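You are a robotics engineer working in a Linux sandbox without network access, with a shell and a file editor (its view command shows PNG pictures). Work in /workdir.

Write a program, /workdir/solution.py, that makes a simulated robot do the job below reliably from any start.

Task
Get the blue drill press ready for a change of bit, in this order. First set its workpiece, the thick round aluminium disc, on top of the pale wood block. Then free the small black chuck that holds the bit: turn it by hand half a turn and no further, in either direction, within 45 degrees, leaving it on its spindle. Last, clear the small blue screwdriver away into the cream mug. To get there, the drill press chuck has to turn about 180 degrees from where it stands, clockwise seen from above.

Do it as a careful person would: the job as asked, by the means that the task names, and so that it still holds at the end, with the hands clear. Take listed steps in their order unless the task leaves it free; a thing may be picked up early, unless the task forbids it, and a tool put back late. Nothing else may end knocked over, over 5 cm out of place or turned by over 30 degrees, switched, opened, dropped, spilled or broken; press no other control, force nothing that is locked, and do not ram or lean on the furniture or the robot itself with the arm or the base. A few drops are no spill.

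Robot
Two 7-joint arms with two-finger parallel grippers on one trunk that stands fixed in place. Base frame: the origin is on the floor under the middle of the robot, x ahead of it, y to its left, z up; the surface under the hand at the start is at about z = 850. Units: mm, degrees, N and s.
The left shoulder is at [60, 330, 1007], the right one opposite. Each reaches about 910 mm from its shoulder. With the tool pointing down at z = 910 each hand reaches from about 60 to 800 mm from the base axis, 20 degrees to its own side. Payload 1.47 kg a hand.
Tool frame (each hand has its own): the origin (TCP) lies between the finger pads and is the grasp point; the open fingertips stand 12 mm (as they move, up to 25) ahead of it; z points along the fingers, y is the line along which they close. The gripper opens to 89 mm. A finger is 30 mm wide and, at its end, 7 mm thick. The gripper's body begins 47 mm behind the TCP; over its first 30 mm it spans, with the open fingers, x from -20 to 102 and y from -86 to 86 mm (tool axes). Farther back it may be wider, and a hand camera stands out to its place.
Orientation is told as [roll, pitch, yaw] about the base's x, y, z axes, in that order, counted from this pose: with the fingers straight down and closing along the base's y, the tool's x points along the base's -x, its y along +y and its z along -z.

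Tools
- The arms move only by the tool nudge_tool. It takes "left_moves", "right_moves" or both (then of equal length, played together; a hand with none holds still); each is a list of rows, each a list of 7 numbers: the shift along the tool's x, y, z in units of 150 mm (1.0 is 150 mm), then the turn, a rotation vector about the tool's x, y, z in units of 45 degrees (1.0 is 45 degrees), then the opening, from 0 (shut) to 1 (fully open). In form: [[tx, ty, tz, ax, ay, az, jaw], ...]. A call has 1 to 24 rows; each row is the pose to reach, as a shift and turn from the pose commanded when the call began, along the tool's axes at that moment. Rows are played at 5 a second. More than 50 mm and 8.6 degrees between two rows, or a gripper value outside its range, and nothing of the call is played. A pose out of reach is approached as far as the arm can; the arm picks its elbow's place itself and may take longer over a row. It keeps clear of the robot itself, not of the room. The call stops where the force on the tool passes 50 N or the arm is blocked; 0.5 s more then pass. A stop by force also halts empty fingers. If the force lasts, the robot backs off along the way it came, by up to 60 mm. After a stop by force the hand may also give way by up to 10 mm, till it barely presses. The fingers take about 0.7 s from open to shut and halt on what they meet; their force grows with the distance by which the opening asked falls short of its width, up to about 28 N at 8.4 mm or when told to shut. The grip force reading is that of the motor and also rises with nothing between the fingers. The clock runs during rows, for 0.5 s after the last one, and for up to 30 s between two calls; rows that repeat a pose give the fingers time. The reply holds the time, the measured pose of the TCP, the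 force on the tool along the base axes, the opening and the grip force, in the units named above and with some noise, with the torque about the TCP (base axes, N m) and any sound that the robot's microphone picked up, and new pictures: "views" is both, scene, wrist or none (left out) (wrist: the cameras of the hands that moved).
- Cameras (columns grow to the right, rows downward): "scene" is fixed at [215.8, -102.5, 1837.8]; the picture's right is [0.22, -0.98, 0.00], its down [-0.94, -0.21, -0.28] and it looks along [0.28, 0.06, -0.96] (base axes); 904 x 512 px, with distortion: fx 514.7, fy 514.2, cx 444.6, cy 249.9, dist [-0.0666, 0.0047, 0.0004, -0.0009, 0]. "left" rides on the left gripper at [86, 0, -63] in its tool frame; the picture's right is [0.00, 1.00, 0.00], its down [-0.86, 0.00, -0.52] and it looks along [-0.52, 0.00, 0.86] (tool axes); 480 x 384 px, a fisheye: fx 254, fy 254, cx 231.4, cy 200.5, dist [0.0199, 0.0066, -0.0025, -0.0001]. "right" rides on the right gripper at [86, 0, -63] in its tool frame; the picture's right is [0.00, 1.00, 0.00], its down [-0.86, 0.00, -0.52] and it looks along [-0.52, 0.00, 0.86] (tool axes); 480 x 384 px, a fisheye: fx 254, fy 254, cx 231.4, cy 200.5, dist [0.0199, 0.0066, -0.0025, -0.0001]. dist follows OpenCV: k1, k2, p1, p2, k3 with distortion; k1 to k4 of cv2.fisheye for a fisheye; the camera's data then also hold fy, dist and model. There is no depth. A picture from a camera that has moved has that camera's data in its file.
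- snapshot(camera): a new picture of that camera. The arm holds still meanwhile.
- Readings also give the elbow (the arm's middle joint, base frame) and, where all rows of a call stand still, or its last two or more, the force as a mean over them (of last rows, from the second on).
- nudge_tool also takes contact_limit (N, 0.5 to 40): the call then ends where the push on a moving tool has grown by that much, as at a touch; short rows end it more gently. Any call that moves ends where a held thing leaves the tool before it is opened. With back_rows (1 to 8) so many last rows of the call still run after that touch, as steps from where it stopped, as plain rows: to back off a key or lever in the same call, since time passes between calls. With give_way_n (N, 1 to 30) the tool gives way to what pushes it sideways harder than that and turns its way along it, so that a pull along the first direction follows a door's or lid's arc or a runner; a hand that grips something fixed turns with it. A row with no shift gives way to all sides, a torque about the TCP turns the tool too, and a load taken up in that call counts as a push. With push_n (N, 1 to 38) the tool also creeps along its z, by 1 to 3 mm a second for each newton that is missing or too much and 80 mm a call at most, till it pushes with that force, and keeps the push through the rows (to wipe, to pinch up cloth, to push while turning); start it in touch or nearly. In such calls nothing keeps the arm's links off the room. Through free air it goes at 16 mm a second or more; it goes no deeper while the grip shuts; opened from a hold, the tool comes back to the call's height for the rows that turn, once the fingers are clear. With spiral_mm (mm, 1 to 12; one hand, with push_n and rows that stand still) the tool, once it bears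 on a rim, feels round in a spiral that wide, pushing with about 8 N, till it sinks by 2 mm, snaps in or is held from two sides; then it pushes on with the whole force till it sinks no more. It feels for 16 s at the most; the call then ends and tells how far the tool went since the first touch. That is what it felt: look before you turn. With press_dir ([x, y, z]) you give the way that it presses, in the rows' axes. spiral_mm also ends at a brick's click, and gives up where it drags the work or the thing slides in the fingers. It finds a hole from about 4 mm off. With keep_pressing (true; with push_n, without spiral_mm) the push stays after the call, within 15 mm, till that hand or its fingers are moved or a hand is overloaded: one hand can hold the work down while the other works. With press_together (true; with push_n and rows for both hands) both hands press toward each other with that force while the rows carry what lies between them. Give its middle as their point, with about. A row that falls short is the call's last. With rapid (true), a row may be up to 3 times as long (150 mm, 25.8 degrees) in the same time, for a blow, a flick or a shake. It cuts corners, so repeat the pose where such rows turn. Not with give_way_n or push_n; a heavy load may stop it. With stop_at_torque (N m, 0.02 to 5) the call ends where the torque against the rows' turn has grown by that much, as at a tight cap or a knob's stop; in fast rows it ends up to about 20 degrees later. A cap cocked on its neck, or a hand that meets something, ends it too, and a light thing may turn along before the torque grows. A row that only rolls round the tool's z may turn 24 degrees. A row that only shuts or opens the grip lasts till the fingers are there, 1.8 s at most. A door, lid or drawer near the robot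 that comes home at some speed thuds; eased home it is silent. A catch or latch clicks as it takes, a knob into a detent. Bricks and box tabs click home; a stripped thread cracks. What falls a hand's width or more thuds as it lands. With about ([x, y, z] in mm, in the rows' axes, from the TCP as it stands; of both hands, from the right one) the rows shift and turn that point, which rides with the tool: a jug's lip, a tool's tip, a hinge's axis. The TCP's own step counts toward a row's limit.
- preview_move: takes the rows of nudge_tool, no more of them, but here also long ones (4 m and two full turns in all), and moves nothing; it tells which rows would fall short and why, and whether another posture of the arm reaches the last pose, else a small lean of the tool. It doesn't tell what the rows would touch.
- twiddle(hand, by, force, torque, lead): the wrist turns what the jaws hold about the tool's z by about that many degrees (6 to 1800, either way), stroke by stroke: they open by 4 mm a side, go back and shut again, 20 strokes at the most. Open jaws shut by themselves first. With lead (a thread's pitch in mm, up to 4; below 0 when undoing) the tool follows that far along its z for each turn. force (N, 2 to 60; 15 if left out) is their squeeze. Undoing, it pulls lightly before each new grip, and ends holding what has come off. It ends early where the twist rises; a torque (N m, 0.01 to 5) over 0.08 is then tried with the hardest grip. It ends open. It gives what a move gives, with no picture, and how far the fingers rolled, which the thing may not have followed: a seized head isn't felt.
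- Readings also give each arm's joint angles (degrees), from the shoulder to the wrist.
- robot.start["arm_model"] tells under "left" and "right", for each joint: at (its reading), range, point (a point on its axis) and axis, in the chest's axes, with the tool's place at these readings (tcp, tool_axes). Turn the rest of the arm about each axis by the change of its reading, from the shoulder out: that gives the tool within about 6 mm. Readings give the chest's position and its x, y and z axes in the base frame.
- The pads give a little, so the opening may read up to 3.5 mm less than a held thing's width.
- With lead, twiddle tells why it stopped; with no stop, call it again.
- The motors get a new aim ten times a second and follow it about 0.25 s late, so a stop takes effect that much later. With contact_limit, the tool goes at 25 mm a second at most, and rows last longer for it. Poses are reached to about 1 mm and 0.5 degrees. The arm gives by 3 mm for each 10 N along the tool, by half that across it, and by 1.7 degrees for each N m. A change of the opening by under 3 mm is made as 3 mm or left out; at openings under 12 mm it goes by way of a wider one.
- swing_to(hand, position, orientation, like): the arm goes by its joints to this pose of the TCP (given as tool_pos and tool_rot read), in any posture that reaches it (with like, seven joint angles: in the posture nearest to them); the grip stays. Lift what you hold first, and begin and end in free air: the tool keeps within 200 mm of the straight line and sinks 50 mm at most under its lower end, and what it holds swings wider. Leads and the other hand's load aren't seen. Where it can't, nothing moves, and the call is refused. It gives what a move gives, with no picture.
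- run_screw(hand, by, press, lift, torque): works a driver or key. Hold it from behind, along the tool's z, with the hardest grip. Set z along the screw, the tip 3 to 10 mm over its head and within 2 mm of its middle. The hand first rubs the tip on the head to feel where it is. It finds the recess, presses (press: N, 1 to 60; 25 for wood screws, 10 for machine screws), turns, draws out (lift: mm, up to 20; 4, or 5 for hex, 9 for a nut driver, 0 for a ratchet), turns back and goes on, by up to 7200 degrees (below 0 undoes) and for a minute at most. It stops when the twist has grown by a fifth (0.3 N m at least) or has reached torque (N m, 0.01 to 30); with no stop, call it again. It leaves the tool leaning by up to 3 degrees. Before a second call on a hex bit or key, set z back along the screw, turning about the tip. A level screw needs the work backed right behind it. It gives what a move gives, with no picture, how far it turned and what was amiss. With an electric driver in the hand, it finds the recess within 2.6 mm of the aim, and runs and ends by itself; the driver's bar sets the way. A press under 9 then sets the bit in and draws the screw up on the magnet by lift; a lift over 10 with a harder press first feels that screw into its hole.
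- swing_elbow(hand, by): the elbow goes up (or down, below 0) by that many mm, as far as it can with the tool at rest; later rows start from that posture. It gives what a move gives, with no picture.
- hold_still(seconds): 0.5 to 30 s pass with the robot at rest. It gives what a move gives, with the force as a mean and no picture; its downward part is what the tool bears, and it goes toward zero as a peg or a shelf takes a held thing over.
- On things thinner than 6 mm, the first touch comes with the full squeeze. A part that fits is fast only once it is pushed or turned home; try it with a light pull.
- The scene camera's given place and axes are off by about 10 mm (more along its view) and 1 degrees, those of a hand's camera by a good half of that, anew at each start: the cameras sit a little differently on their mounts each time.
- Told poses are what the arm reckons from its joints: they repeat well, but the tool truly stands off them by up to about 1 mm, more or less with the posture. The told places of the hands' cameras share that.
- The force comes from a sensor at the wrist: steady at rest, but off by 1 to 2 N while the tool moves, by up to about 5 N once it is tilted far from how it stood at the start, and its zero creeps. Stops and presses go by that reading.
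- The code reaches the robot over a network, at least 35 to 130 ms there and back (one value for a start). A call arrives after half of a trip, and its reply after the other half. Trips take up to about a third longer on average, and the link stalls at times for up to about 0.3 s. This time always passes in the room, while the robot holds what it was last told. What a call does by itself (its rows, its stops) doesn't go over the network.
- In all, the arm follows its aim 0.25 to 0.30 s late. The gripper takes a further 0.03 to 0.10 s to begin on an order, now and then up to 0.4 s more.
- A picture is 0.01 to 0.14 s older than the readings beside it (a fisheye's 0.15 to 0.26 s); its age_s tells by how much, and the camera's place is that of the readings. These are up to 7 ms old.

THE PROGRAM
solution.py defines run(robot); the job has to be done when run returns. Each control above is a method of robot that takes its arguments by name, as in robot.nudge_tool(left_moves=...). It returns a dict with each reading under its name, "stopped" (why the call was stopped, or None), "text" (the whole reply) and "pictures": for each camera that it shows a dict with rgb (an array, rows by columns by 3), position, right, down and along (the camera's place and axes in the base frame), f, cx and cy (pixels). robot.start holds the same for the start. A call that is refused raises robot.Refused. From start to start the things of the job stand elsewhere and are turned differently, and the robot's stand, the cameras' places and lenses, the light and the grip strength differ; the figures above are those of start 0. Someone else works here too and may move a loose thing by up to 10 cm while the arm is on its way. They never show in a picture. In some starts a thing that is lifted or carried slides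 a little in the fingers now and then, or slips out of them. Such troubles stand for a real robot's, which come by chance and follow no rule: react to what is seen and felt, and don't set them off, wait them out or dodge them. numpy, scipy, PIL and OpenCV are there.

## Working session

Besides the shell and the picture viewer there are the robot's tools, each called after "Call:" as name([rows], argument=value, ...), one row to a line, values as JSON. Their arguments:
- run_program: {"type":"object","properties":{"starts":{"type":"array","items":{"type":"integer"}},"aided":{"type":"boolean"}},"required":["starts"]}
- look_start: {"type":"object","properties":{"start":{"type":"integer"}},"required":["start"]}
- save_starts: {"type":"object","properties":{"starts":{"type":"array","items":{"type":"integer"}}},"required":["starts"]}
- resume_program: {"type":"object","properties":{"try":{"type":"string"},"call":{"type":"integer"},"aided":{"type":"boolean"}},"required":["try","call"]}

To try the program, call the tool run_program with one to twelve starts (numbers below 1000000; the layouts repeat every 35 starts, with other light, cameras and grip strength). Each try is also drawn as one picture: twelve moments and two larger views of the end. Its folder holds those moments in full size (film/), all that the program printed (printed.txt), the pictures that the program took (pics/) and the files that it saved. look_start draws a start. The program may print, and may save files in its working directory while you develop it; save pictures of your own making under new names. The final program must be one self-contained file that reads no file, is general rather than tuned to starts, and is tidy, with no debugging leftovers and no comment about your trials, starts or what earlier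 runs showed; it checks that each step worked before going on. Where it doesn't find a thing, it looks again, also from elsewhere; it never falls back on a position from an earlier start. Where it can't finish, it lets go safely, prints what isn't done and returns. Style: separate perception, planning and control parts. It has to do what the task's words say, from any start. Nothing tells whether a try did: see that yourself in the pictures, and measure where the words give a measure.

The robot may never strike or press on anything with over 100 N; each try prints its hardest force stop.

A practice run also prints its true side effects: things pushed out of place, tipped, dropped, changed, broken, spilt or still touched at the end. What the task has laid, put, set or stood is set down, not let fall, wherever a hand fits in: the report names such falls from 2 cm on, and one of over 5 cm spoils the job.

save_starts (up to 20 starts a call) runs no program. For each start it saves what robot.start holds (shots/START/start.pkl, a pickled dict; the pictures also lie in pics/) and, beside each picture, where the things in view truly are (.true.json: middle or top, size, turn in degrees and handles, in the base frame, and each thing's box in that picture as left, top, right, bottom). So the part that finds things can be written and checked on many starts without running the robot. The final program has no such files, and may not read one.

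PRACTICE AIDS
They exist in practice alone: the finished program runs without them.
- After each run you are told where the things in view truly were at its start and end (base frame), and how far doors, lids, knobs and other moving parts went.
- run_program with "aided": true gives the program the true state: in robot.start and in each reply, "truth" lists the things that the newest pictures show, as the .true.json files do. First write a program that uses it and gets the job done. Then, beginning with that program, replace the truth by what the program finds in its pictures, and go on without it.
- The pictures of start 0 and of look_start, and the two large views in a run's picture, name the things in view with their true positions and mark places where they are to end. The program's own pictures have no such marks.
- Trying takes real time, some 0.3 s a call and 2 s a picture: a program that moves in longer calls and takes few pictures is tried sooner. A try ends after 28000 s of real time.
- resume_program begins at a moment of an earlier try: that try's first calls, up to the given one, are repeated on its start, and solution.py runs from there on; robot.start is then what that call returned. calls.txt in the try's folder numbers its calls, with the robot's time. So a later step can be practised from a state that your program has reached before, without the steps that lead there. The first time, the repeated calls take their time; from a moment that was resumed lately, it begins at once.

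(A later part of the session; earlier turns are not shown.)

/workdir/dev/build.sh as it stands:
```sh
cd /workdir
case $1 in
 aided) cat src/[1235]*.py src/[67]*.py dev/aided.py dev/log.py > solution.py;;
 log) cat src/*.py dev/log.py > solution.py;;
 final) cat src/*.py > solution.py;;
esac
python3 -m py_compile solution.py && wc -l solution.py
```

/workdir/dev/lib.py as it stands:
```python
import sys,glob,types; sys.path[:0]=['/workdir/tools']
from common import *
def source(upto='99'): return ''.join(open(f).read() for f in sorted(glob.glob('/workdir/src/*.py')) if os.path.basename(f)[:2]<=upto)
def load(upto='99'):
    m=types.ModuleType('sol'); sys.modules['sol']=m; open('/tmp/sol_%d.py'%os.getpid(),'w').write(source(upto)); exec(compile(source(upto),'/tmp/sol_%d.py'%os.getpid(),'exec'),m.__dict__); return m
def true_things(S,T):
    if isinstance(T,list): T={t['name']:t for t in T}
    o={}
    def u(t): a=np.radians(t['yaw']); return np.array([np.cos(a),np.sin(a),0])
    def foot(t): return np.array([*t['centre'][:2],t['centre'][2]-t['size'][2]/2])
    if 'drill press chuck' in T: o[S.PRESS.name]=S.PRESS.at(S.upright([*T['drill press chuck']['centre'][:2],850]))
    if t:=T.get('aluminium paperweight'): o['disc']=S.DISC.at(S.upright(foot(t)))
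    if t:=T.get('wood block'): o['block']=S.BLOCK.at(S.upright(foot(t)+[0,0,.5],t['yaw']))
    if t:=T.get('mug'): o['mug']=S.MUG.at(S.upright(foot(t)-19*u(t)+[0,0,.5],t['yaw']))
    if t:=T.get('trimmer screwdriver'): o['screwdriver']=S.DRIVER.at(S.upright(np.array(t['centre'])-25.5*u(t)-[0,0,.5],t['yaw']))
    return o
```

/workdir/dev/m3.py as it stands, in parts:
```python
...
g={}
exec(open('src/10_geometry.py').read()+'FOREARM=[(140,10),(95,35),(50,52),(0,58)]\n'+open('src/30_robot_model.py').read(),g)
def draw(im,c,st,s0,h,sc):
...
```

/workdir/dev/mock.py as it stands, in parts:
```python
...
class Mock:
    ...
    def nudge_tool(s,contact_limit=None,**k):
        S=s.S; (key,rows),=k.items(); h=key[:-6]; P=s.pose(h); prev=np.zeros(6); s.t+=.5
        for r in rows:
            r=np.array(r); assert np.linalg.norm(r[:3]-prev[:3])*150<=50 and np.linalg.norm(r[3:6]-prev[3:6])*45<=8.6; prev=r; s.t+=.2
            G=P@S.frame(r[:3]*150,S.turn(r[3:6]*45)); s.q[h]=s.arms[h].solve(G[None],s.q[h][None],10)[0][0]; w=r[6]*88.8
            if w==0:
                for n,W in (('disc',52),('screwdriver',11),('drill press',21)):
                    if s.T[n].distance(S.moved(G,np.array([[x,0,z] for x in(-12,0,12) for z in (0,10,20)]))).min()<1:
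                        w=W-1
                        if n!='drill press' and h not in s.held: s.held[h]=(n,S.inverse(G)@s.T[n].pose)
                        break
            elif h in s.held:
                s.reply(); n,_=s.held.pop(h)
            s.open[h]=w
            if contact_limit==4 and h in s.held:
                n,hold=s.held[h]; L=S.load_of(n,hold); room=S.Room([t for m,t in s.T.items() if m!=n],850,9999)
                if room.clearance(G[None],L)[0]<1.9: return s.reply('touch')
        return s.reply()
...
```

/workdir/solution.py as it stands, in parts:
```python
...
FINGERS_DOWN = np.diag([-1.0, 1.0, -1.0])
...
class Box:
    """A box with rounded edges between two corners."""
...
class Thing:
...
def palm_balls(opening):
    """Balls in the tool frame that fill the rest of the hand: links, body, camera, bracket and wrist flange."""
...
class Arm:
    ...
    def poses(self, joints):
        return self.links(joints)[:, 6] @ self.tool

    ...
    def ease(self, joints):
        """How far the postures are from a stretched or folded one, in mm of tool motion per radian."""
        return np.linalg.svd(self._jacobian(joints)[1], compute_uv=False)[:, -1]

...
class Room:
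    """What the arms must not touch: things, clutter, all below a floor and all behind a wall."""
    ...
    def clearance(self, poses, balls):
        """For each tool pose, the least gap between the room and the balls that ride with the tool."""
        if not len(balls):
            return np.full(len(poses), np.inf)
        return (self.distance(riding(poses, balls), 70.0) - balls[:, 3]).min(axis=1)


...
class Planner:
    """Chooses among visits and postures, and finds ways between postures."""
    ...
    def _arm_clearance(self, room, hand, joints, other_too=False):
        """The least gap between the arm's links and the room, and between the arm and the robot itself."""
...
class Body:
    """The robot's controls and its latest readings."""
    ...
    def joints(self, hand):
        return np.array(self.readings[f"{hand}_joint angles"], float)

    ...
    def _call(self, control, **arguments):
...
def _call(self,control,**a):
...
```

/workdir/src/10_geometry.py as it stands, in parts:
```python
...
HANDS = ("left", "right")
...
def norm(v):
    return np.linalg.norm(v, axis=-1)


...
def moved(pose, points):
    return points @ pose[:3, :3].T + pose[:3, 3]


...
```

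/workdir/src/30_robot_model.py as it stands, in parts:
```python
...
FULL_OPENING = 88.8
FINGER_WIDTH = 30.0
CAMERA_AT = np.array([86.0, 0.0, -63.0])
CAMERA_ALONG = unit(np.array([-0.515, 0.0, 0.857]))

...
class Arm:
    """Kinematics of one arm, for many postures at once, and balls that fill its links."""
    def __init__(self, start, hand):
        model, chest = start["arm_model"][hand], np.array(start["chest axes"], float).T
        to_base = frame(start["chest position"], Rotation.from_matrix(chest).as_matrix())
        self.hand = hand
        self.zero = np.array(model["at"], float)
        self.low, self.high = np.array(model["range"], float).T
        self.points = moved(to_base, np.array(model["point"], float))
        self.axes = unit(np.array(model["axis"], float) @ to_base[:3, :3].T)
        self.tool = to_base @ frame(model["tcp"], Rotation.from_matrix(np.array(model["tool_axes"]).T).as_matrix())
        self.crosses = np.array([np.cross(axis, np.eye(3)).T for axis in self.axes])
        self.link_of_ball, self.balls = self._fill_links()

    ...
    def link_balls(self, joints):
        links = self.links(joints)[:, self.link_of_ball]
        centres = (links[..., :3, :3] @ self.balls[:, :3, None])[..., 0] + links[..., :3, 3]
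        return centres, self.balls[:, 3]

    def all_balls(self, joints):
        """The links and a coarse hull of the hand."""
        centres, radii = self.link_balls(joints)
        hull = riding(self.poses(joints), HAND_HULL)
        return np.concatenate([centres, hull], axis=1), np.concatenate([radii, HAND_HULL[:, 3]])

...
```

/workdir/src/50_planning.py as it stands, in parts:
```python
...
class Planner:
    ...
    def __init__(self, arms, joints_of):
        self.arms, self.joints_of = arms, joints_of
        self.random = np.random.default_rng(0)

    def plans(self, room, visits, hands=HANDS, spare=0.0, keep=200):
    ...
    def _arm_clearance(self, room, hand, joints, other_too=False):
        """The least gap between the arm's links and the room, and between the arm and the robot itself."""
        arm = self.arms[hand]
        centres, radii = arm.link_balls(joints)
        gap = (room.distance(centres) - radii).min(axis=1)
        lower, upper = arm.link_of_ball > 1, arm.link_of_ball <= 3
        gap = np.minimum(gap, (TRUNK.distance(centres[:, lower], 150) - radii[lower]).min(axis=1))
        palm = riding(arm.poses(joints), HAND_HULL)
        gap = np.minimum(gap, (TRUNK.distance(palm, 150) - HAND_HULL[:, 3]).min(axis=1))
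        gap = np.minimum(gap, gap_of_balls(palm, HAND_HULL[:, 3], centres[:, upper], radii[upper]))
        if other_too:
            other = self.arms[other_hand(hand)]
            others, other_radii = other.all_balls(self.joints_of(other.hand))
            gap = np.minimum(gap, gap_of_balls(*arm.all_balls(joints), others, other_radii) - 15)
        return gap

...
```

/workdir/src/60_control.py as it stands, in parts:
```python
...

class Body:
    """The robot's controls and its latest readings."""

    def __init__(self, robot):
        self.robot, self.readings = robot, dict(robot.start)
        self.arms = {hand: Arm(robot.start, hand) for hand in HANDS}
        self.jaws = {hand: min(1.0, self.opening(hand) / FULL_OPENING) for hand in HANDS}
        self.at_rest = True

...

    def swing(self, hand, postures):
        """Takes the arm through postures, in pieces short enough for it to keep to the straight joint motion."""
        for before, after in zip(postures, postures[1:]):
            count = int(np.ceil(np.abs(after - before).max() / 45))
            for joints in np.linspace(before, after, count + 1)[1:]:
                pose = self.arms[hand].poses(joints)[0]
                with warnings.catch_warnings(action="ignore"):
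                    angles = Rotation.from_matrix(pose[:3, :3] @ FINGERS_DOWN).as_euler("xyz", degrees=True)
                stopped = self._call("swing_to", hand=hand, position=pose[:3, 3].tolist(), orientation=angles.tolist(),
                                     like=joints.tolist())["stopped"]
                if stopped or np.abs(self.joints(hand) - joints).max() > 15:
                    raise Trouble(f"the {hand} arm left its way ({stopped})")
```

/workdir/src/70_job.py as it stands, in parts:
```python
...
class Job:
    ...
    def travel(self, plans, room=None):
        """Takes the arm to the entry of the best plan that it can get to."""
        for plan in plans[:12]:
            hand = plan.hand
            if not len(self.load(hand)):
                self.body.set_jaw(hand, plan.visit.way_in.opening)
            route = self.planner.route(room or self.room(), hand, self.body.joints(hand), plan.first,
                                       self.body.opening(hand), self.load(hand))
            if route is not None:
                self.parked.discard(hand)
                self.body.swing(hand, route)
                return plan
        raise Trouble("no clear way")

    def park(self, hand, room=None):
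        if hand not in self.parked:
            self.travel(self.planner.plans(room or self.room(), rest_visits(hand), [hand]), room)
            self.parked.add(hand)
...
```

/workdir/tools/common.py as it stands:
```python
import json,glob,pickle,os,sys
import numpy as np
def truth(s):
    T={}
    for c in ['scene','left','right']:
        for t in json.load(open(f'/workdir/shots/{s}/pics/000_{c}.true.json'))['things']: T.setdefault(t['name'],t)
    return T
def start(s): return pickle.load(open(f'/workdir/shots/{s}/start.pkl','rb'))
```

```bash
cd /workdir && cat out/p1a.txt out/p1b.txt | uniq -c | awk '{$1=($1>1?$1"x":"")} /==/{printf "\n"} {printf "%s |",$0}'
```

```text
 == 0 |8x move_disc: the disc slipped out | Not done: set the disc on the block; turn the chuck half a turn; put the screwdriver into the mug | calls 168 pics 46 sim 142 cpu 40 turned 0 |
 == 1 |8x move_disc: the disc slipped out | Not done: set the disc on the block; turn the chuck half a turn; put the screwdriver into the mug | calls 174 pics 46 sim 156 cpu 32 turned 0 |
 == 2 |8x move_disc: the disc slipped out | Not done: set the disc on the block; turn the chuck half a turn; put the screwdriver into the mug | calls 163 pics 46 sim 134 cpu 37 turned 0 |
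 == 3 |8x move_disc: the disc slipped out | Not done: set the disc on the block; turn the chuck half a turn; put the screwdriver into the mug | calls 172 pics 46 sim 146 cpu 40 turned 0 |
 == 4 |8x move_disc: the disc slipped out | Not done: set the disc on the block; turn the chuck half a turn; put the screwdriver into the mug | calls 173 pics 46 sim 151 cpu 39 turned 0 |
 == 5 |8x move_disc: the disc slipped out | Not done: set the disc on the block; turn the chuck half a turn; put the screwdriver into the mug | calls 174 pics 46 sim 155 cpu 34 turned 0 |
 == 6 |8x move_disc: the disc slipped out | Not done: set the disc on the block; turn the chuck half a turn; put the screwdriver into the mug | calls 173 pics 46 sim 151 cpu 44 turned 0 |
 == 7 |8x move_disc: the disc slipped out | Not done: set the disc on the block; turn the chuck half a turn; put the screwdriver into the mug | calls 171 pics 46 sim 144 cpu 45 turned 0 |
 == 8 |8x move_disc: the disc slipped out | Not done: set the disc on the block; turn the chuck half a turn; put the screwdriver into the mug | calls 173 pics 46 sim 153 cpu 42 turned 0 |
 == 9 |8x move_disc: the disc slipped out | Not done: set the disc on the block; turn the chuck half a turn; put the screwdriver into the mug | calls 172 pics 46 sim 147 cpu 38 turned 0 |
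 == 10 |8x move_disc: the disc slipped out | Not done: set the disc on the block; turn the chuck half a turn; put the screwdriver into the mug | calls 172 pics 46 sim 149 cpu 33 turned 0 |
 == 11 |8x move_disc: the disc slipped out | Not done: set the disc on the block; turn the chuck half a turn; put the screwdriver into the mug | calls 176 pics 46 sim 153 cpu 43 turned 0 |
 == 12 |8x move_disc: the disc slipped out | Not done: set the disc on the block; turn the chuck half a turn; put the screwdriver into the mug | calls 171 pics 46 sim 151 cpu 37 turned 0 |
 == 13 |8x move_disc: the disc slipped out | Not done: set the disc on the block; turn the chuck half a turn; put the screwdriver into the mug | calls 176 pics 46 sim 153 cpu 39 turned 0 |
 == 14 |8x move_disc: the disc slipped out | Not done: set the disc on the block; turn the chuck half a turn; put the screwdriver into the mug | calls 170 pics 46 sim 145 cpu 36 turned 0 |
 == 15 |8x move_disc: the disc slipped out | Not done: set the disc on the block; turn the chuck half a turn; put the screwdriver into the mug | calls 170 pics 46 sim 148 cpu 35 turned 0 |
 == 18 |8x move_disc: the disc slipped out | Not done: set the disc on the block; turn the chuck half a turn; put the screwdriver into the mug | calls 175 pics 46 sim 153 cpu 35 turned 0 |
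 == 19 |8x move_disc: the disc slipped out | Not done: set the disc on the block; turn the chuck half a turn; put the screwdriver into the mug | calls 173 pics 46 sim 147 cpu 39 turned 0 |
 == 20 |8x move_disc: the disc slipped out | Not done: set the disc on the block; turn the chuck half a turn; put the screwdriver into the mug | calls 172 pics 46 sim 154 cpu 28 turned 0 |
 == 21 |8x move_disc: the disc slipped out | Not done: set the disc on the block; turn the chuck half a turn; put the screwdriver into the mug | calls 175 pics 46 sim 150 cpu 36 turned 0 |
 == 22 |8x move_disc: the disc slipped out | Not done: set the disc on the block; turn the chuck half a turn; put the screwdriver into the mug | calls 174 pics 46 sim 155 cpu 40 turned 0 |
 == 23 |8x move_disc: the disc slipped out | Not done: set the disc on the block; turn the chuck half a turn; put the screwdriver into the mug | calls 174 pics 46 sim 153 cpu 48 turned 0 |
 == 24 |8x move_disc: the disc slipped out | Not done: set the disc on the block; turn the chuck half a turn; put the screwdriver into the mug | calls 172 pics 46 sim 149 cpu 45 turned 0 |
 == 25 |8x move_disc: the disc slipped out | Not done: set the disc on the block; turn the chuck half a turn; put the screwdriver into the mug | calls 171 pics 46 sim 151 cpu 49 turned 0 |
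 == 26 |8x move_disc: the disc slipped out | Not done: set the disc on the block; turn the chuck half a turn; put the screwdriver into the mug | calls 171 pics 46 sim 148 cpu 35 turned 0 |
 == 27 |8x move_disc: the disc slipped out | Not done: set the disc on the block; turn the chuck half a turn; put the screwdriver into the mug | calls 171 pics 46 sim 151 cpu 27 turned 0 |
 == 28 |8x move_disc: the disc slipped out | Not done: set the disc on the block; turn the chuck half a turn; put the screwdriver into the mug | calls 175 pics 46 sim 158 cpu 41 turned 0 |
 == 29 |8x move_disc: the disc slipped out | Not done: set the disc on the block; turn the chuck half a turn; put the screwdriver into the mug | calls 178 pics 46 sim 160 cpu 38 turned 0 |
 == 30 |8x move_disc: the disc slipped out | Not done: set the disc on the block; turn the chuck half a turn; put the screwdriver into the mug | calls 171 pics 46 sim 151 cpu 34 turned 0 |
 == 31 |8x move_disc: the disc slipped out | Not done: set the disc on the block; turn the chuck half a turn; put the screwdriver into the mug | calls 172 pics 46 sim 152 cpu 38 turned 0 |
 == 32 |8x move_disc: the disc slipped out | Not done: set the disc on the block; turn the chuck half a turn; put the screwdriver into the mug | calls 172 pics 46 sim 152 cpu 38 turned 0 |
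 == 33 |8x move_disc: the disc slipped out | Not done: set the disc on the block; turn the chuck half a turn; put the screwdriver into the mug | calls 167 pics 46 sim 141 cpu 38 turned 0 |
```

```bash
cd /workdir && export OMP_NUM_THREADS=1; kill -- -$(cat /tmp/bash_jobs.1000/ca96bf72bdc2/pid) 2>/dev/null; sed -i 's/            if w==0:$/            if w==0 and h in s.held: w=s.open[h]\n            elif w==0:/' dev/mock.py; python3 dev/mock.py 0; bash dev/build.sh aided
```

```text
== 0
    Done.
    calls 162 pics 29 sim 158 cpu 15 turned 178
1141 solution.py
```

Call:
run_program(starts=[0], aided=true)

```text
start 0: the program ran to its end; ended at 271 s after 185 calls; force stops 0; side effects: none; picture: runs/006_start0/film.png
truly, at the start (base frame, mm): aluminium paperweight middle [690.0, -130.0, 897.0], turned 90.0 degrees; wood block middle [406.0, -131.0, 871.0], turned 162.0 degrees; drill press chuck middle [690.0, -130.0, 1002.0], turned to 0.0 degrees (shut 0.0, open 360.0); trimmer screwdriver middle [547.0, -237.0, 856.0], turned -29.0 degrees; mug middle [544.0, 200.0, 897.0], turned 97.0 degrees; drill press power switch middle [639.0, -130.0, 1142.0], turned to -24.0 degrees (shut -24.0, open 24.0); pliers middle [407.0, 232.0, 858.0], turned 95.0 degrees; drill press feed handle middle [652.0, -159.0, 1060.0], slid to -0.0 (shut 0.0, open 52.0); jack adapter middle [579.0, 95.0, 854.0], turned 127.0 degrees; brass tip cleaner middle [530.0, 390.0, 870.0], turned 90.0 degrees
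truly, at the end (base frame, mm): aluminium paperweight middle [690.0, -130.0, 897.0], turned 90.0 degrees; wood block middle [406.0, -131.0, 871.0], turned 162.0 degrees; drill press chuck middle [690.0, -130.0, 1002.0], turned to 0.0 degrees (shut 0.0, open 360.0); trimmer screwdriver middle [547.0, -237.0, 856.0], turned -29.0 degrees; mug middle [544.0, 200.0, 897.0], turned 97.0 degrees; duster middle [401.0, 703.0, 851.0], its own corners [[470.0, 628.0, 851.0], [464.0, 776.0, 852.0], [336.0, 775.0, 851.0], [343.0, 627.0, 851.0]], 100% lying open
truly, parts that move: drill press chuck turns from 0 (shut) to 360 (open) degrees: 0 at the start, 0 to 0 on the way, 0 at the end; drill press power switch turns from -24 (shut) to 24 (open) degrees: -24 at the start, -24 to -24 on the way, -24 at the end; drill press feed handle slides from 0 (shut) to 52 (open) mm: -0 at the start, -0 to -0 on the way, -0 at the end
survey: the right arm left its way (None)
survey: the right arm left its way (None)
survey: the right arm left its way (None)
survey: the right arm left its way (None)
survey: the right arm left its way (None)
survey: the right arm left its way (None)
survey: the right arm left its way (None)
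survey: the right arm left its way (None)
Not done: find the things; set the disc on the block; turn the chuck half a turn; put the screwdriver into the mug
```

```bash
cd /workdir && cat > dev/sw.py <<'E'
from lib import *
np.set_printoptions(precision=0,suppress=True,linewidth=200)
L=pickle.load(open(sys.argv[1]+'/log.pkl','rb')); prev=L['start']; n=0
for i,l in enumerate(L['log']):
    if l['control']=='swing_to':
        h=l['args']['hand']; q=np.array(l['r'][h+'_joint angles']); like=np.array(l['args']['like'])
        print(i+1,h[0],np.array(prev[h+'_joint angles']),'->',like,'err',q-like,'t',round(l['r']['time']-prev['time'],1)); n+=1
        if n>int(sys.argv[2]): break
    prev=l['r']
E
python3 dev/sw.py runs/006_start0 30; python3 -c "
import pickle;s=pickle.load(open('shots/0/start.pkl','rb'));print(s['arm_model']['right']['range'])"
```

```text
1 l [  44.  -13.   -6.   98.   -1.   94. -142.] -> [  26.  -48.  -40.   99.  -32.  117. -139.] err [-0. -0. -0.  0.  0. -0. -0.] t 1.5
2 r [  69.  -35.  -26.  104.  -15.  108. -137.] -> [  76.  -31.  -41.  110.  -20.   94. -162.] err [-1.  1.  0. -0.  1.  0. -1.] t 1.5
5 r [  75.  -30.  -41.  110.  -20.   94. -163.] -> [  71.  -31.  -40.  112.  -18.   90. -118.] err [-2.  1.  1.  0.  1. -0. -1.] t 1.9
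6 r [  69.  -30.  -39.  112.  -17.   90. -119.] -> [ 67. -32. -40. 114. -16.  86. -74.] err [-3.  1.  2.  0.  1. -0. -1.] t 1.7
7 r [ 65. -31. -38. 114. -15.  85. -75.] -> [ 63. -32. -39. 115. -14.  81. -30.] err [-3.  1.  2.  0.  2. -1. -1.] t 1.7
8 r [ 60. -31. -38. 116. -13.  81. -31.] -> [ 59. -33. -39. 117. -13.  77.  15.] err [-3.  1.  2.  0.  2. -1. -2.] t 1.7
9 r [ 56. -31. -37. 117. -11.  76.  13.] -> [ 55. -33. -39. 119. -11.  73.  59.] err [-4.  2.  3.  0.  2. -0. -2.] t 1.7
10 r [ 52. -32. -36. 119.  -9.  72.  57.] -> [ 52. -34. -38. 121.  -9.  68. 104.] err [-4.  2.  3.  0.  3. -1. -2.] t 1.7
11 r [ 47. -32. -35. 121.  -6.  68. 101.] -> [ 48. -34. -38. 123.  -7.  64. 148.] err [ 1. -0. -0. -0. -0.  0.  1.] t 1.7
14 r [ 48. -34. -38. 123.  -8.  64. 148.] -> [ 55. -32. -37. 122. -13.  66. 108.] err [ 2. -1. -1.  0. -1. -0.  1.] t 1.8
15 r [ 57. -33. -38. 122. -15.  66. 109.] -> [ 62. -30. -36. 121. -19.  68.  67.] err [ 3. -1. -2. -0. -2.  1.  2.] t 1.6
16 r [ 66. -31. -38. 121. -21.  69.  69.] -> [ 69. -28. -35. 120. -24.  70.  26.] err [-2.  1.  1.  0.  1. -0. -1.] t 1.7
17 r [ 68. -27. -34. 120. -24.  69.  26.] -> [ 76. -25. -33. 120. -30.  72. -14.] err [-1.  0.  1. -0.  0. -0.  0.] t 1.6
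18 r [ 76. -25. -33. 120. -30.  72. -14.] -> [ 83. -23. -32. 119. -36.  74. -55.] err [-2.  0.  2.  0.  1. -1. -0.] t 1.6
19 r [ 81. -23. -30. 119. -35.  73. -55.] -> [ 90. -21. -31. 118. -41.  75. -95.] err [-3.  1.  2.  0.  1. -1. -1.] t 1.6
22 r [ 88. -20. -29. 118. -40.  75. -96.] -> [ 73. -44. -31. 106. -45. 107. -91.] err [-1.  1.  1.  0.  1. -1. -1.] t 2.4
23 r [ 72. -44. -30. 107. -44. 106. -91.] -> [ 59. -68. -32.  95. -49. 139. -85.] err [-27.  16.  -7.   4.  14. -18. -20.] t 1.6
24 r [  32.  -52.  -40.   99.  -36.  120. -105.] -> [  57.  -43.  -42.  104.  -29.  108. -132.] err [-2.  1.  0.  0.  1. -1. -1.] t 2.3
25 r [  55.  -42.  -41.  105.  -28.  107. -133.] -> [  81.  -34.  -44.  110.  -23.   96. -160.] err [-1.  1.  1.  0.  1.  0. -1.] t 1.3
28 r [  80.  -33.  -43.  110.  -22.   95. -160.] -> [  75.  -33.  -42.  112.  -20.   91. -116.] err [-2.  1.  1.  0.  2. -0. -1.] t 2.7
29 r [  73.  -32.  -41.  112.  -18.   90. -117.] -> [ 70. -34. -41. 114. -18.  86. -72.] err [-3.  1.  2.  0.  1. -1. -1.] t 1.6
30 r [ 68. -32. -40. 114. -16.  86. -73.] -> [ 66. -34. -41. 115. -16.  82. -28.] err [-3.  1.  2.  0.  2. -1. -2.] t 1.7
31 r [ 63. -32. -39. 116. -14.  81. -30.] -> [ 61. -34. -40. 117. -14.  77.  16.] err [-4.  1.  2.  0.  2. -1. -1.] t 1.7
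32 r [ 58. -32. -38. 118. -12.  77.  14.] -> [ 57. -34. -39. 119. -12.  73.  60.] err [-4.  2.  2. -0.  2. -0. -2.] t 1.7
33 r [ 53. -32. -37. 119.  -9.  73.  58.] -> [ 52. -34. -39. 121.  -9.  69. 104.] err [-4.  2.  3.  0.  3. -0. -2.] t 1.7
34 r [ 48. -32. -36. 121.  -7.  68. 102.] -> [ 48. -34. -38. 123.  -7.  64. 148.] err [ 1. -0. -0. -0. -1.  0.  1.] t 1.9
37 r [ 48. -35. -38. 123.  -8.  64. 148.] -> [ 55. -32. -37. 122. -14.  66. 108.] err [ 2. -1. -1. -0. -1.  0.  1.] t 1.8
38 r [ 58. -33. -39. 122. -15.  67. 109.] -> [ 62. -30. -36. 121. -19.  68.  67.] err [ 3. -1. -2. -0. -2.  1.  1.] t 1.6
39 r [ 66. -31. -38. 121. -21.  69.  68.] -> [ 69. -28. -35. 120. -25.  70.  26.] err [-2.  1.  1.  0.  1. -0. -1.] t 1.7
40 r [ 68. -27. -34. 120. -24.  70.  25.] -> [ 76. -25. -33. 120. -30.  72. -14.] err [-1.  0.  1. -0.  0. -0. -0.] t 1.6
41 r [ 76. -25. -33. 120. -30.  72. -14.] -> [ 83. -23. -32. 119. -36.  74. -55.] err [-2.  0.  1. -0.  1. -0. -1.] t 1.6
[[-175.0, 175.0], [-116.0, 118.0], [-175.0, 175.0], [-3.0, 181.0], [-175.0, 175.0], [-95.0, 178.0], [-175.0, 175.0]]
```

```bash
cd /workdir && cat src/[1235]*.py src/6*.py > solution.py && cat >> solution.py <<'E'
import pickle
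def run(robot):
    b=Body(robot); P=Planner(b.arms,b.joints); rng=np.random.default_rng(1); out=[]
    room=Room([Thing('u',(Box((300,-900,0),(1500,900,1000)),Box((600,-900,0),(1500,900,1400))))],850,800)
    def sw(h,q):
        pose=b.arms[h].poses(q)[0]; a=Rotation.from_matrix(pose[:3,:3]@FINGERS_DOWN).as_euler('xyz',degrees=True); q0=b.joints(h)
        try: r=b._call('swing_to',hand=h,position=pose[:3,3].tolist(),orientation=a.tolist(),like=q.tolist()); e=r['stopped']
        except Trouble as t: e=str(t)
        out.append((h,q0,q,b.joints(h),e,b.readings['text']))
    sw('left',np.array([26,-48,-40,99,-32,117,-139.]))
    h='right'; arm=b.arms[h]
    for k in range(260):
        for _ in range(2000):
            q=b.joints(h)+rng.uniform(-1,1,7)*[25,25,30,20,45,40,45]
            if not(-40<q[0]<120 and -80<q[1]<60 and abs(q[2])<100 and 30<q[3]<150) or arm.room(q)<8 or arm.ease(q)[0]<20: continue
            path=np.linspace(b.joints(h),q,8)[2:]
            if P._arm_clearance(room,h,path,True).min()>20 and room.clearance(arm.poses(path),palm_balls(88)).min()>30 and arm.poses(q)[0][1,3]>-800: break
        sw(h,q)
    pickle.dump(out,open('sw.pkl','wb'))
E
```

```text
(no output)
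```

Call:
run_program(starts=[1], aided=true)

```text
start 1: the program ran to its end; ended at 426 s after 261 calls; force stops 0; side effects: none; picture: runs/007_start1/film.png
truly, at the start (base frame, mm): aluminium paperweight middle [790.0, -130.0, 897.0], turned 90.0 degrees; wood block middle [627.0, -260.0, 871.0], turned 53.0 degrees; drill press chuck middle [790.0, -130.0, 1002.0], turned to 0.0 degrees (shut 0.0, open 360.0); trimmer screwdriver middle [662.0, -9.0, 856.0], turned 23.0 degrees; mug middle [617.0, 261.0, 897.0], turned -12.0 degrees; drill press power switch middle [739.0, -130.0, 1142.0], turned to -24.0 degrees (shut -24.0, open 24.0); pliers middle [507.0, 232.0, 858.0], turned 95.0 degrees; drill press feed handle middle [752.0, -159.0, 1060.0], slid to -0.0 (shut 0.0, open 52.0)
truly, at the end (base frame, mm): aluminium paperweight middle [790.0, -130.0, 897.0], turned 90.0 degrees; wood block middle [627.0, -260.0, 871.0], turned 53.0 degrees; drill press chuck middle [790.0, -130.0, 1002.0], turned to 0.0 degrees (shut 0.0, open 360.0); trimmer screwdriver middle [662.0, -9.0, 856.0], turned 23.0 degrees; mug middle [617.0, 261.0, 897.0], turned -12.0 degrees
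truly, parts that move: drill press chuck turns from 0 (shut) to 360 (open) degrees: 0 at the start, 0 to 0 on the way, 0 at the end; drill press power switch turns from -24 (shut) to 24 (open) degrees: -24 at the start, -24 to -24 on the way, -24 at the end; drill press feed handle slides from 0 (shut) to 52 (open) mm: -0 at the start, -0 to -0 on the way, -0 at the end
```

```bash
cd /workdir && python3 - <<'E'
import pickle,numpy as np
np.set_printoptions(precision=0,suppress=True,linewidth=200)
O=pickle.load(open('runs/007_start1/sw.pkl','rb'))
bad=[o for o in O if abs(o[3]-o[2]).max()>9 or o[4]]
print(len(O),len(bad))
for o in bad[:50]: print(o[2],o[3]-o[2],(o[4] or '')[:150])
G=np.array([o[3] for o in O]); print(G.min(0),G.max(0))
print(np.percentile([abs(o[3]-o[2]).max() for o in O],[50,80,90,95]))
print(O[5][5][:900])
E
```

```text
261 34
[ 55.   2. -23.  60. -35.   9. -39.] [-10.  -0.  11.  -0.   0.   0.  -1.] 
[32. 18. 12. 50. 15. 17. 33.] [-137.  -48.   94.   -6.   66.   16.  -21.] 
[-113.  -33.  140.   50.  183.  115.  -56.] [-6.  1. 11. -1. -8. -0. -3.] 
[-138.   -7.  181.   61.  146.   70.  -51.] [ 13.  -0. -16.   0.   2.   1.   1.] 
[-111.   -5.  144.   32.  204.   89.  -11.] [100.  20. -48.  -1. -53.  -1. -14.] 
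[  4.  47.  96.  75.  89. 115.  -3.] [  9. -13. -11. -10. -11.  -1.  40.] swing_to was refused: it found no way there; nothing moved
[-12. -68.  -4.  47.  -4. 112.  16.] [-13.  18. -23.   0. -20. -10. -32.] swing_to was refused: it found no way there; nothing moved
[-21. -73.  -9.  71.   3.  82. -47.] [-51.  32. -52.  -6.  81.  35. -30.] 
[-89. -49. -70.  63.  93.  79. -49.] [ 17.   8.   9.   2. -10.  38. -28.] swing_to was refused: it found no way there; nothing moved
[-37.   3.  -1.  63. -13.  82. -22.] [ 11.  -0. -11.   0.   1.  -0.  -1.] 
[-29.   1.  -1.  63. -26.  61.  19.] [ 13.   0. -13.  -1.   1.   0.  -0.] 
[-17.  56.  82.  96.  88.  97. -99.] [ -6. -22.   5. -11. -42. -17. -17.] swing_to was refused: it found no way there; nothing moved
[ -21.    2.   38.   56.   43.   34. -103.] [-8.  0.  9.  0. -1. -1.  0.] 
[ 41.  -6.  19.  70. -95. 121.  16.] [  7. -17. -23.  -5.   2.  26.   2.] swing_to was refused: it found no way there; nothing moved
[-11.   3.  26.  76.  79. 132.  53.] [ -1. -17.   7. -10.   5.  21.  17.] swing_to was refused: it found no way there; nothing moved
[-35. -15.  32.  81.  86.  85.  93.] [  3. -10.  -3. -16. -14.  37.   8.] swing_to was refused: it found no way there; nothing moved
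[ 19.  11.  52.  68. 122. 120.  39.] [-23.  -8.  -1.  -8. -24.   8.  -3.] swing_to was refused: it found no way there; nothing moved
[-38.   6.  58.  52.  68. 115.  36.] [ 8. -0. -9. -1.  2.  1. -0.] 
[-37.  24.  55.  50.  90.  79.  77.] [  6. -18.  -6.   2. -21.  37. -42.] swing_to was refused: it found no way there; nothing moved
[ 10.   1. -30.  43.  99.  66.  -3.] [-15.  -0.  16.  -0.  -0.  -0.   0.] 
[ 11.   2.  15.  45.  90.  62. -80.] [-14.   0.  16.  -1.  -2.  -1.   0.] 
[-12.  11.  20.  39. 123.  82. -39.] [-6.  1.  9. -1. -3. -1. -1.] 
[-39.  36.  88.  54. 147.  99.  -0.] [ 25. -15.  -8. -11. -43.  24.  30.] swing_to was refused: it found no way there; nothing moved
[  6.  37.  82.  45. 119. 106.   5.] [-20. -16.  -2.  -2. -16.  16.  26.] swing_to was refused: it found no way there; nothing moved
[-17.  -0.  36.  71. 135.  97.  75.] [-11.   1.  11.  -1.  -1.  -0.  -0.] 
[-12.  43.  87.  84. 154.  28. 122.] [  8. -19. -23.   3.   2.   8.  23.] 
[ 46.  53.  21.  56.  99. 114. 151.] [ -1.   6.  19. -18. -44. -34. -28.] swing_to was refused: it found no way there; nothing moved
[ 30.  51.  92.  75.  88. 124. 167.] [-10. -18. -22. -20. -18.   6.  -7.] swing_to was refused: it found no way there; nothing moved
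[  2.   2.  27.  49.  83. 105. 138.] [-9.  0. 10.  0. -1. -0.  0.] 
[ 9. -3. 23. 38. 77. 76. 99.] [-15.  -0.  12.  -0.   3.   1.  -0.] 
[-10.   3.   7.  42. 113.  72. 103.] [-9.  0. 10. -0. -1. -0.  0.] 
[-13.  -2. -29.  55. 106. 149. 125.] [-17.  -0.  16.   1.   1.   0.  -0.] 
[  6.   1. -25.  67.  70.  90. 107.] [-17.   0.  17.  -0.  -0.  -0.  -0.] 
[-31.  34. -68.  73. 145. 132.  45.] [ 23.  -7. -24.  -6. -32. -10. -28.] swing_to was refused: it found no way there; nothing moved
[-126.  -64.  -94.   31. -140.   -3. -158.] [ 89.  59. 169. 122. 175. 161. 164.]
[ 2.  5. 11. 26.]
time: 9.5
left_tool_pos: [222.5, 598.3, 1201.8]
left_tool_rot: [-0.4, 0.2, 60.2]
left_force: [0.0, 0.0, 0.4]
left_wrist_torque: [-0.01, -0.01, -0.01]
left_opening: 88.7
left_grasp_force: 0.0
left_joint angles: [25.7, -47.4, -40.1, 98.8, -31.6, 116.9, -139.4]
left_elbow: [-95.2, 442.1, 1235.2]
right_tool_pos: [327.4, -634.6, 1187.5]
right_tool_rot: [-7.3, -27.7, -105.9]
right_force: [0.3, -0.1, -0.1]
right_wrist_torque: [0.02, 0.04, -0.03]
right_opening: 88.7
right_grasp_force: 0.0
right_joint angles: [53.7, -37.1, -51.9, 97.3, -57.3, 118.1, -83.3]
right_elbow: [4.1, -476.0, 1260.1]
chest position: [0.1, 0.1, 1007.1]
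chest axes: [[1.0, 0.0, -0.0001], [0.0, 1.0, 0.0], [0.0001, 0.0, 1.0]]
```

```bash
cd /workdir && cat > /tmp/t.py <<'E'
import sys; sys.path.insert(0,'/workdir/dev')
from lib import *
S=load('39'); st=start(1); arm=S.Arm(st,'right')
np.set_printoptions(precision=0,suppress=True,linewidth=200)
O=pickle.load(open('runs/007_start1/sw.pkl','rb'))[1:]
el=lambda q:arm.link_balls(q)[0][0,3:5].mean(0)
for o in O:
    d=np.linalg.norm(el(o[3])-el(o[2]))
    if o[4] or d>25: print('REF' if o[4] else 'dev',o[1],o[2],arm.poses(o[1])[0][:3,3],arm.poses(o[2])[0][:3,3],arm.poses(o[2])[0][:3,2]*10,el(o[2]),round(d))
ok=np.array([o[3] for o in O if not o[4]]); print(ok[ok[:,5]>118][:,[1,4,5,6]].T)
print(np.percentile([np.linalg.norm(el(o[3])-el(o[2])) for o in O if not o[4]],[50,90,97]))
E
python3 /tmp/t.py
```

```text
dev [27.  2.  4. 55. -8. 55. 37.] [32. 18. 12. 50. 15. 17. 33.] [ 559.  -54. 1521.] [ 561.  104. 1574.] [7. 7. 1.] [ 171. -246. 1270.] 65
dev [-106.   -6.  169.   44.  172.   85.  -41.] [-111.   -5.  144.   32.  204.   89.  -11.] [ 113. -120. 1818.] [ 157. -336. 1820.] [-4. -7.  6.] [ 113. -278. 1295.] 31
REF [ 13.  34.  86.  65.  78. 114.  36.] [  4.  47.  96.  75.  89. 115.  -3.] [  45.   21. 1502.] [ 159.  -21. 1520.] [-6. -5.  5.] [ 265. -263. 1212.] 68
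REF [-24. -51. -27.  47. -24. 102. -17.] [-12. -68.  -4.  47.  -4. 112.  16.] [-165. -544. 1537.] [-147. -329. 1527.] [10. -3. -0.] [-188. -281. 1164.] 89
dev [-29. -50. -36.  52.   4. 101. -60.] [-21. -73.  -9.  71.   3.  82. -47.] [-103. -526. 1542.] [ -85. -351. 1596.] [ 9. -4.  2.] [-191. -244. 1141.] 196
REF [-72. -41. -61.  65.  83. 117. -78.] [-89. -49. -70.  63.  93.  79. -49.] [ -85. -351. 1597.] [-267. -131. 1659.] [ 2. -5.  8.] [   7. -120. 1212.] 81
REF [ -22.   34.   88.   86.   46.   79. -116.] [-17.  56.  82.  96.  88.  97. -99.] [ 276.  151. 1291.] [ 346.   82. 1346.] [-6.  2.  8.] [ 311. -351. 1166.] 116
REF [ 48. -23.  -4.  66. -92. 147.  17.] [ 41.  -6.  19.  70. -95. 121.  16.] [ 202. -486. 1479.] [ 379. -247. 1522.] [ 5. -9. -1.] [  63. -306. 1304.] 87
REF [-12. -14.  33.  66.  84. 153.  70.] [-11.   3.  26.  76.  79. 132.  53.] [  61.  -82. 1417.] [ 279.  -39. 1382.] [-8.  5. -3.] [ 125. -319. 1297.] 88
REF [-33. -25.  29.  66.  72. 122. 101.] [-35. -15.  32.  81.  86.  85.  93.] [ 219.  -11. 1439.] [ 455.  -51. 1484.] [ 2. 10. -2.] [  50. -289. 1302.] 54
REF [ -3.   3.  51.  60.  98. 127.  36.] [ 19.  11.  52.  68. 122. 120.  39.] [  55.  -10. 1524.] [  46.    5. 1595.] [-8. -3.  4.] [ 131. -261. 1288.] 38
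REF [-31.   6.  49.  51.  70. 115.  36.] [-37.  24.  55.  50.  90.  79.  77.] [ 312.  -35. 1478.] [ 542. -163. 1596.] [-1.  9.  4.] [ 204. -384. 1262.] 94
REF [-15.  21.  80.  44. 103. 123.  30.] [-39.  36.  88.  54. 147.  99.  -0.] [ 115. -156. 1630.] [ 439. -390. 1695.] [-5. -4.  8.] [ 228. -399. 1243.] 106
REF [-15.  21.  80.  44. 103. 123.  30.] [  6.  37.  82.  45. 119. 106.   5.] [ 115. -156. 1630.] [ 283. -121. 1675.] [-6. -5.  6.] [ 234. -260. 1238.] 80
dev [-31.  22.  90.  94. 152.  26. 154.] [-12.  43.  87.  84. 154.  28. 122.] [ 500.  172. 1352.] [ 520.  220. 1348.] [4. 8. 5.] [ 270. -320. 1218.] 85
REF [ 45.  59.  40.  38.  55.  79. 123.] [ 46.  53.  21.  56.  99. 114. 151.] [ 230.  383. 1185.] [ 196.  280. 1240.] [-9.  1.  5.] [ 229. -127. 1146.] 24
REF [ 20.  34.  70.  56.  70. 130. 160.] [ 30.  51.  92.  75.  88. 124. 167.] [  80.   15. 1428.] [  72.    7. 1475.] [-3. -8.  5.] [ 233. -172. 1191.] 76
REF [ -8.  28. -92.  67. 112. 122.  17.] [-31.  34. -68.  73. 145. 132.  45.] [ 474. -643. 1398.] [ 430. -708. 1405.] [7. 6. 3.] [ 190. -465. 1238.] 70
[[ -37.   56.   32.   17.   31.   27.   20.   40.   45.  -26.  -38.  -28.  -23.  -19.  -19.  -22.  -36.  -57.  -64.  -51.  -32.    1.  -14.    0.  -14.  -25.  -16.    6.    3.   -2.   -8.    4.
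    21.   39.   22.   52.   34.   31.   -2.   -9.   27.   28.]
 [ -57.   51.  100.  121.  116.   92.  129.   90.   93. -104. -107.  -68.  -92.  -72.  -84.  -57.   -8.   -7.  -20.  -42.  -23.   54.   96.   73.   84.   72.  114.   88.   98.   86.   85.  124.
   103.   75.   74.  113.   70.   32.  107.  113.  154.  112.]
 [ 118.  123.  128.  136.  146.  151.  121.  147.  134.  153.  119.  126.  147.  141.  137.  137.  129.  123.  147.  123.  131.  132.  146.  148.  153.  122.  147.  144.  127.  130.  126.  135.
   123.  161.  147.  119.  130.  130.  149.  128.  121.  122.]
 [ -83.   54.   28.   50.   31.   29.   37.  -16.  -28.   22.   22.  -14.   17.  -19.    3.   24.   33.   56.   88.  108.  140.   72.   58.   75.   70.  101.   64.   49.   36.   -8.    2.  -13.
    30.   11.   16.  146.  160.  135.  125.  141.   62.   17.]]
[ 2.  7. 12.]
```

```bash
cd /workdir && export OMP_NUM_THREADS=1; python3 - <<'E'
p='src/60_control.py'; s=open(p).read()
a=s.index("    def swing(self")
s=s[:a]+'''    def swing(self, hand, postures):
        """Takes the arm through postures, in pieces short enough for it to keep to the straight joint motion."""
        arm = self.arms[hand]
        for before, after in zip(postures, postures[1:]):
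            count = int(np.ceil(np.abs(after - before).max() / 45))
            for joints in np.linspace(before, after, count + 1)[1:]:
                pose = arm.poses(joints)[0]
                with warnings.catch_warnings(action="ignore"):
                    angles = Rotation.from_matrix(pose[:3, :3] @ FINGERS_DOWN).as_euler("xyz", degrees=True)
                try:
                    stopped = self._call("swing_to", hand=hand, position=pose[:3, 3].tolist(),
                                         orientation=angles.tolist(), like=joints.tolist())["stopped"]
                except Trouble as refusal:
                    stopped = refusal
                if stopped or norm(arm.all_balls(self.joints(hand))[0] - arm.all_balls(joints)[0]).max() > 40:
                    raise PostureMissed(f"the {hand} arm did not take a posture ({stopped})", joints)


'''
s=s.replace('''class Body:''','''class PostureMissed(Trouble):
    def __init__(self, words, joints):
        super().__init__(words)
        self.joints = joints


class Body:''')
open(p,'w').write(s)
p='src/70_job.py'; s=open(p).read()
s=s.replace('''                self.body.swing(hand, route)
                return plan
''','''                try:
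                    self.body.swing(hand, route)
                except PostureMissed as miss:
                    self.planner.shunned[hand].append(miss.joints)
                    raise
                return plan
''')
open(p,'w').write(s)
p='src/50_planning.py'; s=open(p).read()
s=s.replace('''        self.random = np.random.default_rng(0)
''','''        self.shunned = {hand: [] for hand in HANDS}
        self.random = np.random.default_rng(0)
''')
s=s.replace('''        if other_too:
''','''        for posture in self.shunned[hand]:
            gap[np.abs(joints - posture).max(axis=1) < 10] = 0
        if other_too:
''')
open(p,'w').write(s)
p='src/30_robot_model.py'; s=open(p).read()
s=s.replace('''        self.points = moved(''','''        self.low[1] = max(self.low[1], -SHOULDER_LEAN_BACK)
        self.points = moved(''')
s=s.replace("FINGER_WIDTH = 30.0\n","FINGER_WIDTH = 30.0\nSHOULDER_LEAN_BACK = 68.0\n")
open(p,'w').write(s)
E
bash dev/build.sh aided
```

```text
1160 solution.py
```

Call:
run_program(starts=[0], aided=true)

```text
start 0: the program ran to its end; ended at 295 s after 197 calls; force stops 0; side effects: none; picture: runs/008_start0/film.png
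truly, at the start (base frame, mm): aluminium paperweight middle [690.0, -130.0, 897.0], turned 90.0 degrees; wood block middle [406.0, -131.0, 871.0], turned 162.0 degrees; drill press chuck middle [690.0, -130.0, 1002.0], turned to 0.0 degrees (shut 0.0, open 360.0); trimmer screwdriver middle [547.0, -237.0, 856.0], turned -29.0 degrees; mug middle [544.0, 200.0, 897.0], turned 97.0 degrees; drill press power switch middle [639.0, -130.0, 1142.0], turned to -24.0 degrees (shut -24.0, open 24.0); pliers middle [407.0, 232.0, 858.0], turned 95.0 degrees; drill press feed handle middle [652.0, -159.0, 1060.0], slid to -0.0 (shut 0.0, open 52.0); jack adapter middle [579.0, 95.0, 854.0], turned 127.0 degrees; brass tip cleaner middle [530.0, 390.0, 870.0], turned 90.0 degrees
truly, at the end (base frame, mm): aluminium paperweight middle [407.0, -131.0, 905.0], turned 40.0 degrees; wood block middle [406.0, -131.0, 871.0], turned 162.0 degrees; drill press chuck middle [690.0, -130.0, 1002.0], turned to 189.7 degrees (shut 0.0, open 360.0); trimmer screwdriver middle [546.0, 183.0, 906.0], turned -107.0 degrees; mug middle [544.0, 200.0, 897.0], turned 97.0 degrees; duster middle [401.0, 703.0, 851.0], its own corners [[470.0, 628.0, 851.0], [464.0, 776.0, 852.0], [336.0, 775.0, 851.0], [343.0, 627.0, 851.0]], 100% lying open
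truly, parts that move: drill press chuck turns from 0 (shut) to 360 (open) degrees: 0 at the start, 0 to 190 on the way, 189.7 at the end; drill press power switch turns from -24 (shut) to 24 (open) degrees: -24 at the start, -24 to -24 on the way, -24 at the end; drill press feed handle slides from 0 (shut) to 52 (open) mm: -0 at the start, -0 to -0 on the way, -0 at the end; soldering station heat knob turns from 65 (shut) to 205 (open) degrees: 65 at the start, 65 to 65 on the way, 65 at the end; hot air stand heat knob turns from 65 (shut) to 205 (open) degrees: 65 at the start, 65 to 65 on the way, 65 at the end; hot air stand power switch turns from -24 (shut) to 24 (open) degrees: -24 at the start, -24 to -24 on the way, -24 at the end
stroke w=23.6 push=[ 3.6 -1.2 -1. ] end=[ 6.7 -4.6  2. ] tq=[-0.01, -0.29, 0.14] None
turn_chuck: the right hand fell 5 mm and 1 degrees short (None)
stroke w=23.6 push=[ 6.  -1.2  1. ] end=[ 7.  -2.6  3.8] tq=[0.02, -0.24, 0.21] None
stroke w=24.8 push=[ 1.7 -3.1  0.1] end=[ 3.2 -4.5  2.4] tq=[0.02, -0.23, 0.22] None
turn_chuck: the right hand fell 5 mm and 1 degrees short (None)
stroke w=24.0 push=[ 3.1 -2.2 -0.5] end=[ 5.  -4.5  2. ] tq=[0.03, -0.29, 0.17] None
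turn_chuck: the right hand fell 5 mm and 1 degrees short (None)
stroke w=23.6 push=[ 6.2 -1.3  0.5] end=[ 6.3 -3.7  2.7] tq=[0.06, -0.23, 0.19] None
stroke w=24.8 push=[ 2.  -2.4  0.3] end=[ 2.3 -5.   3. ] tq=[0.02, -0.2, 0.16] None
  moved screwdriver [  3.  11. -32.] 193
Done.
```

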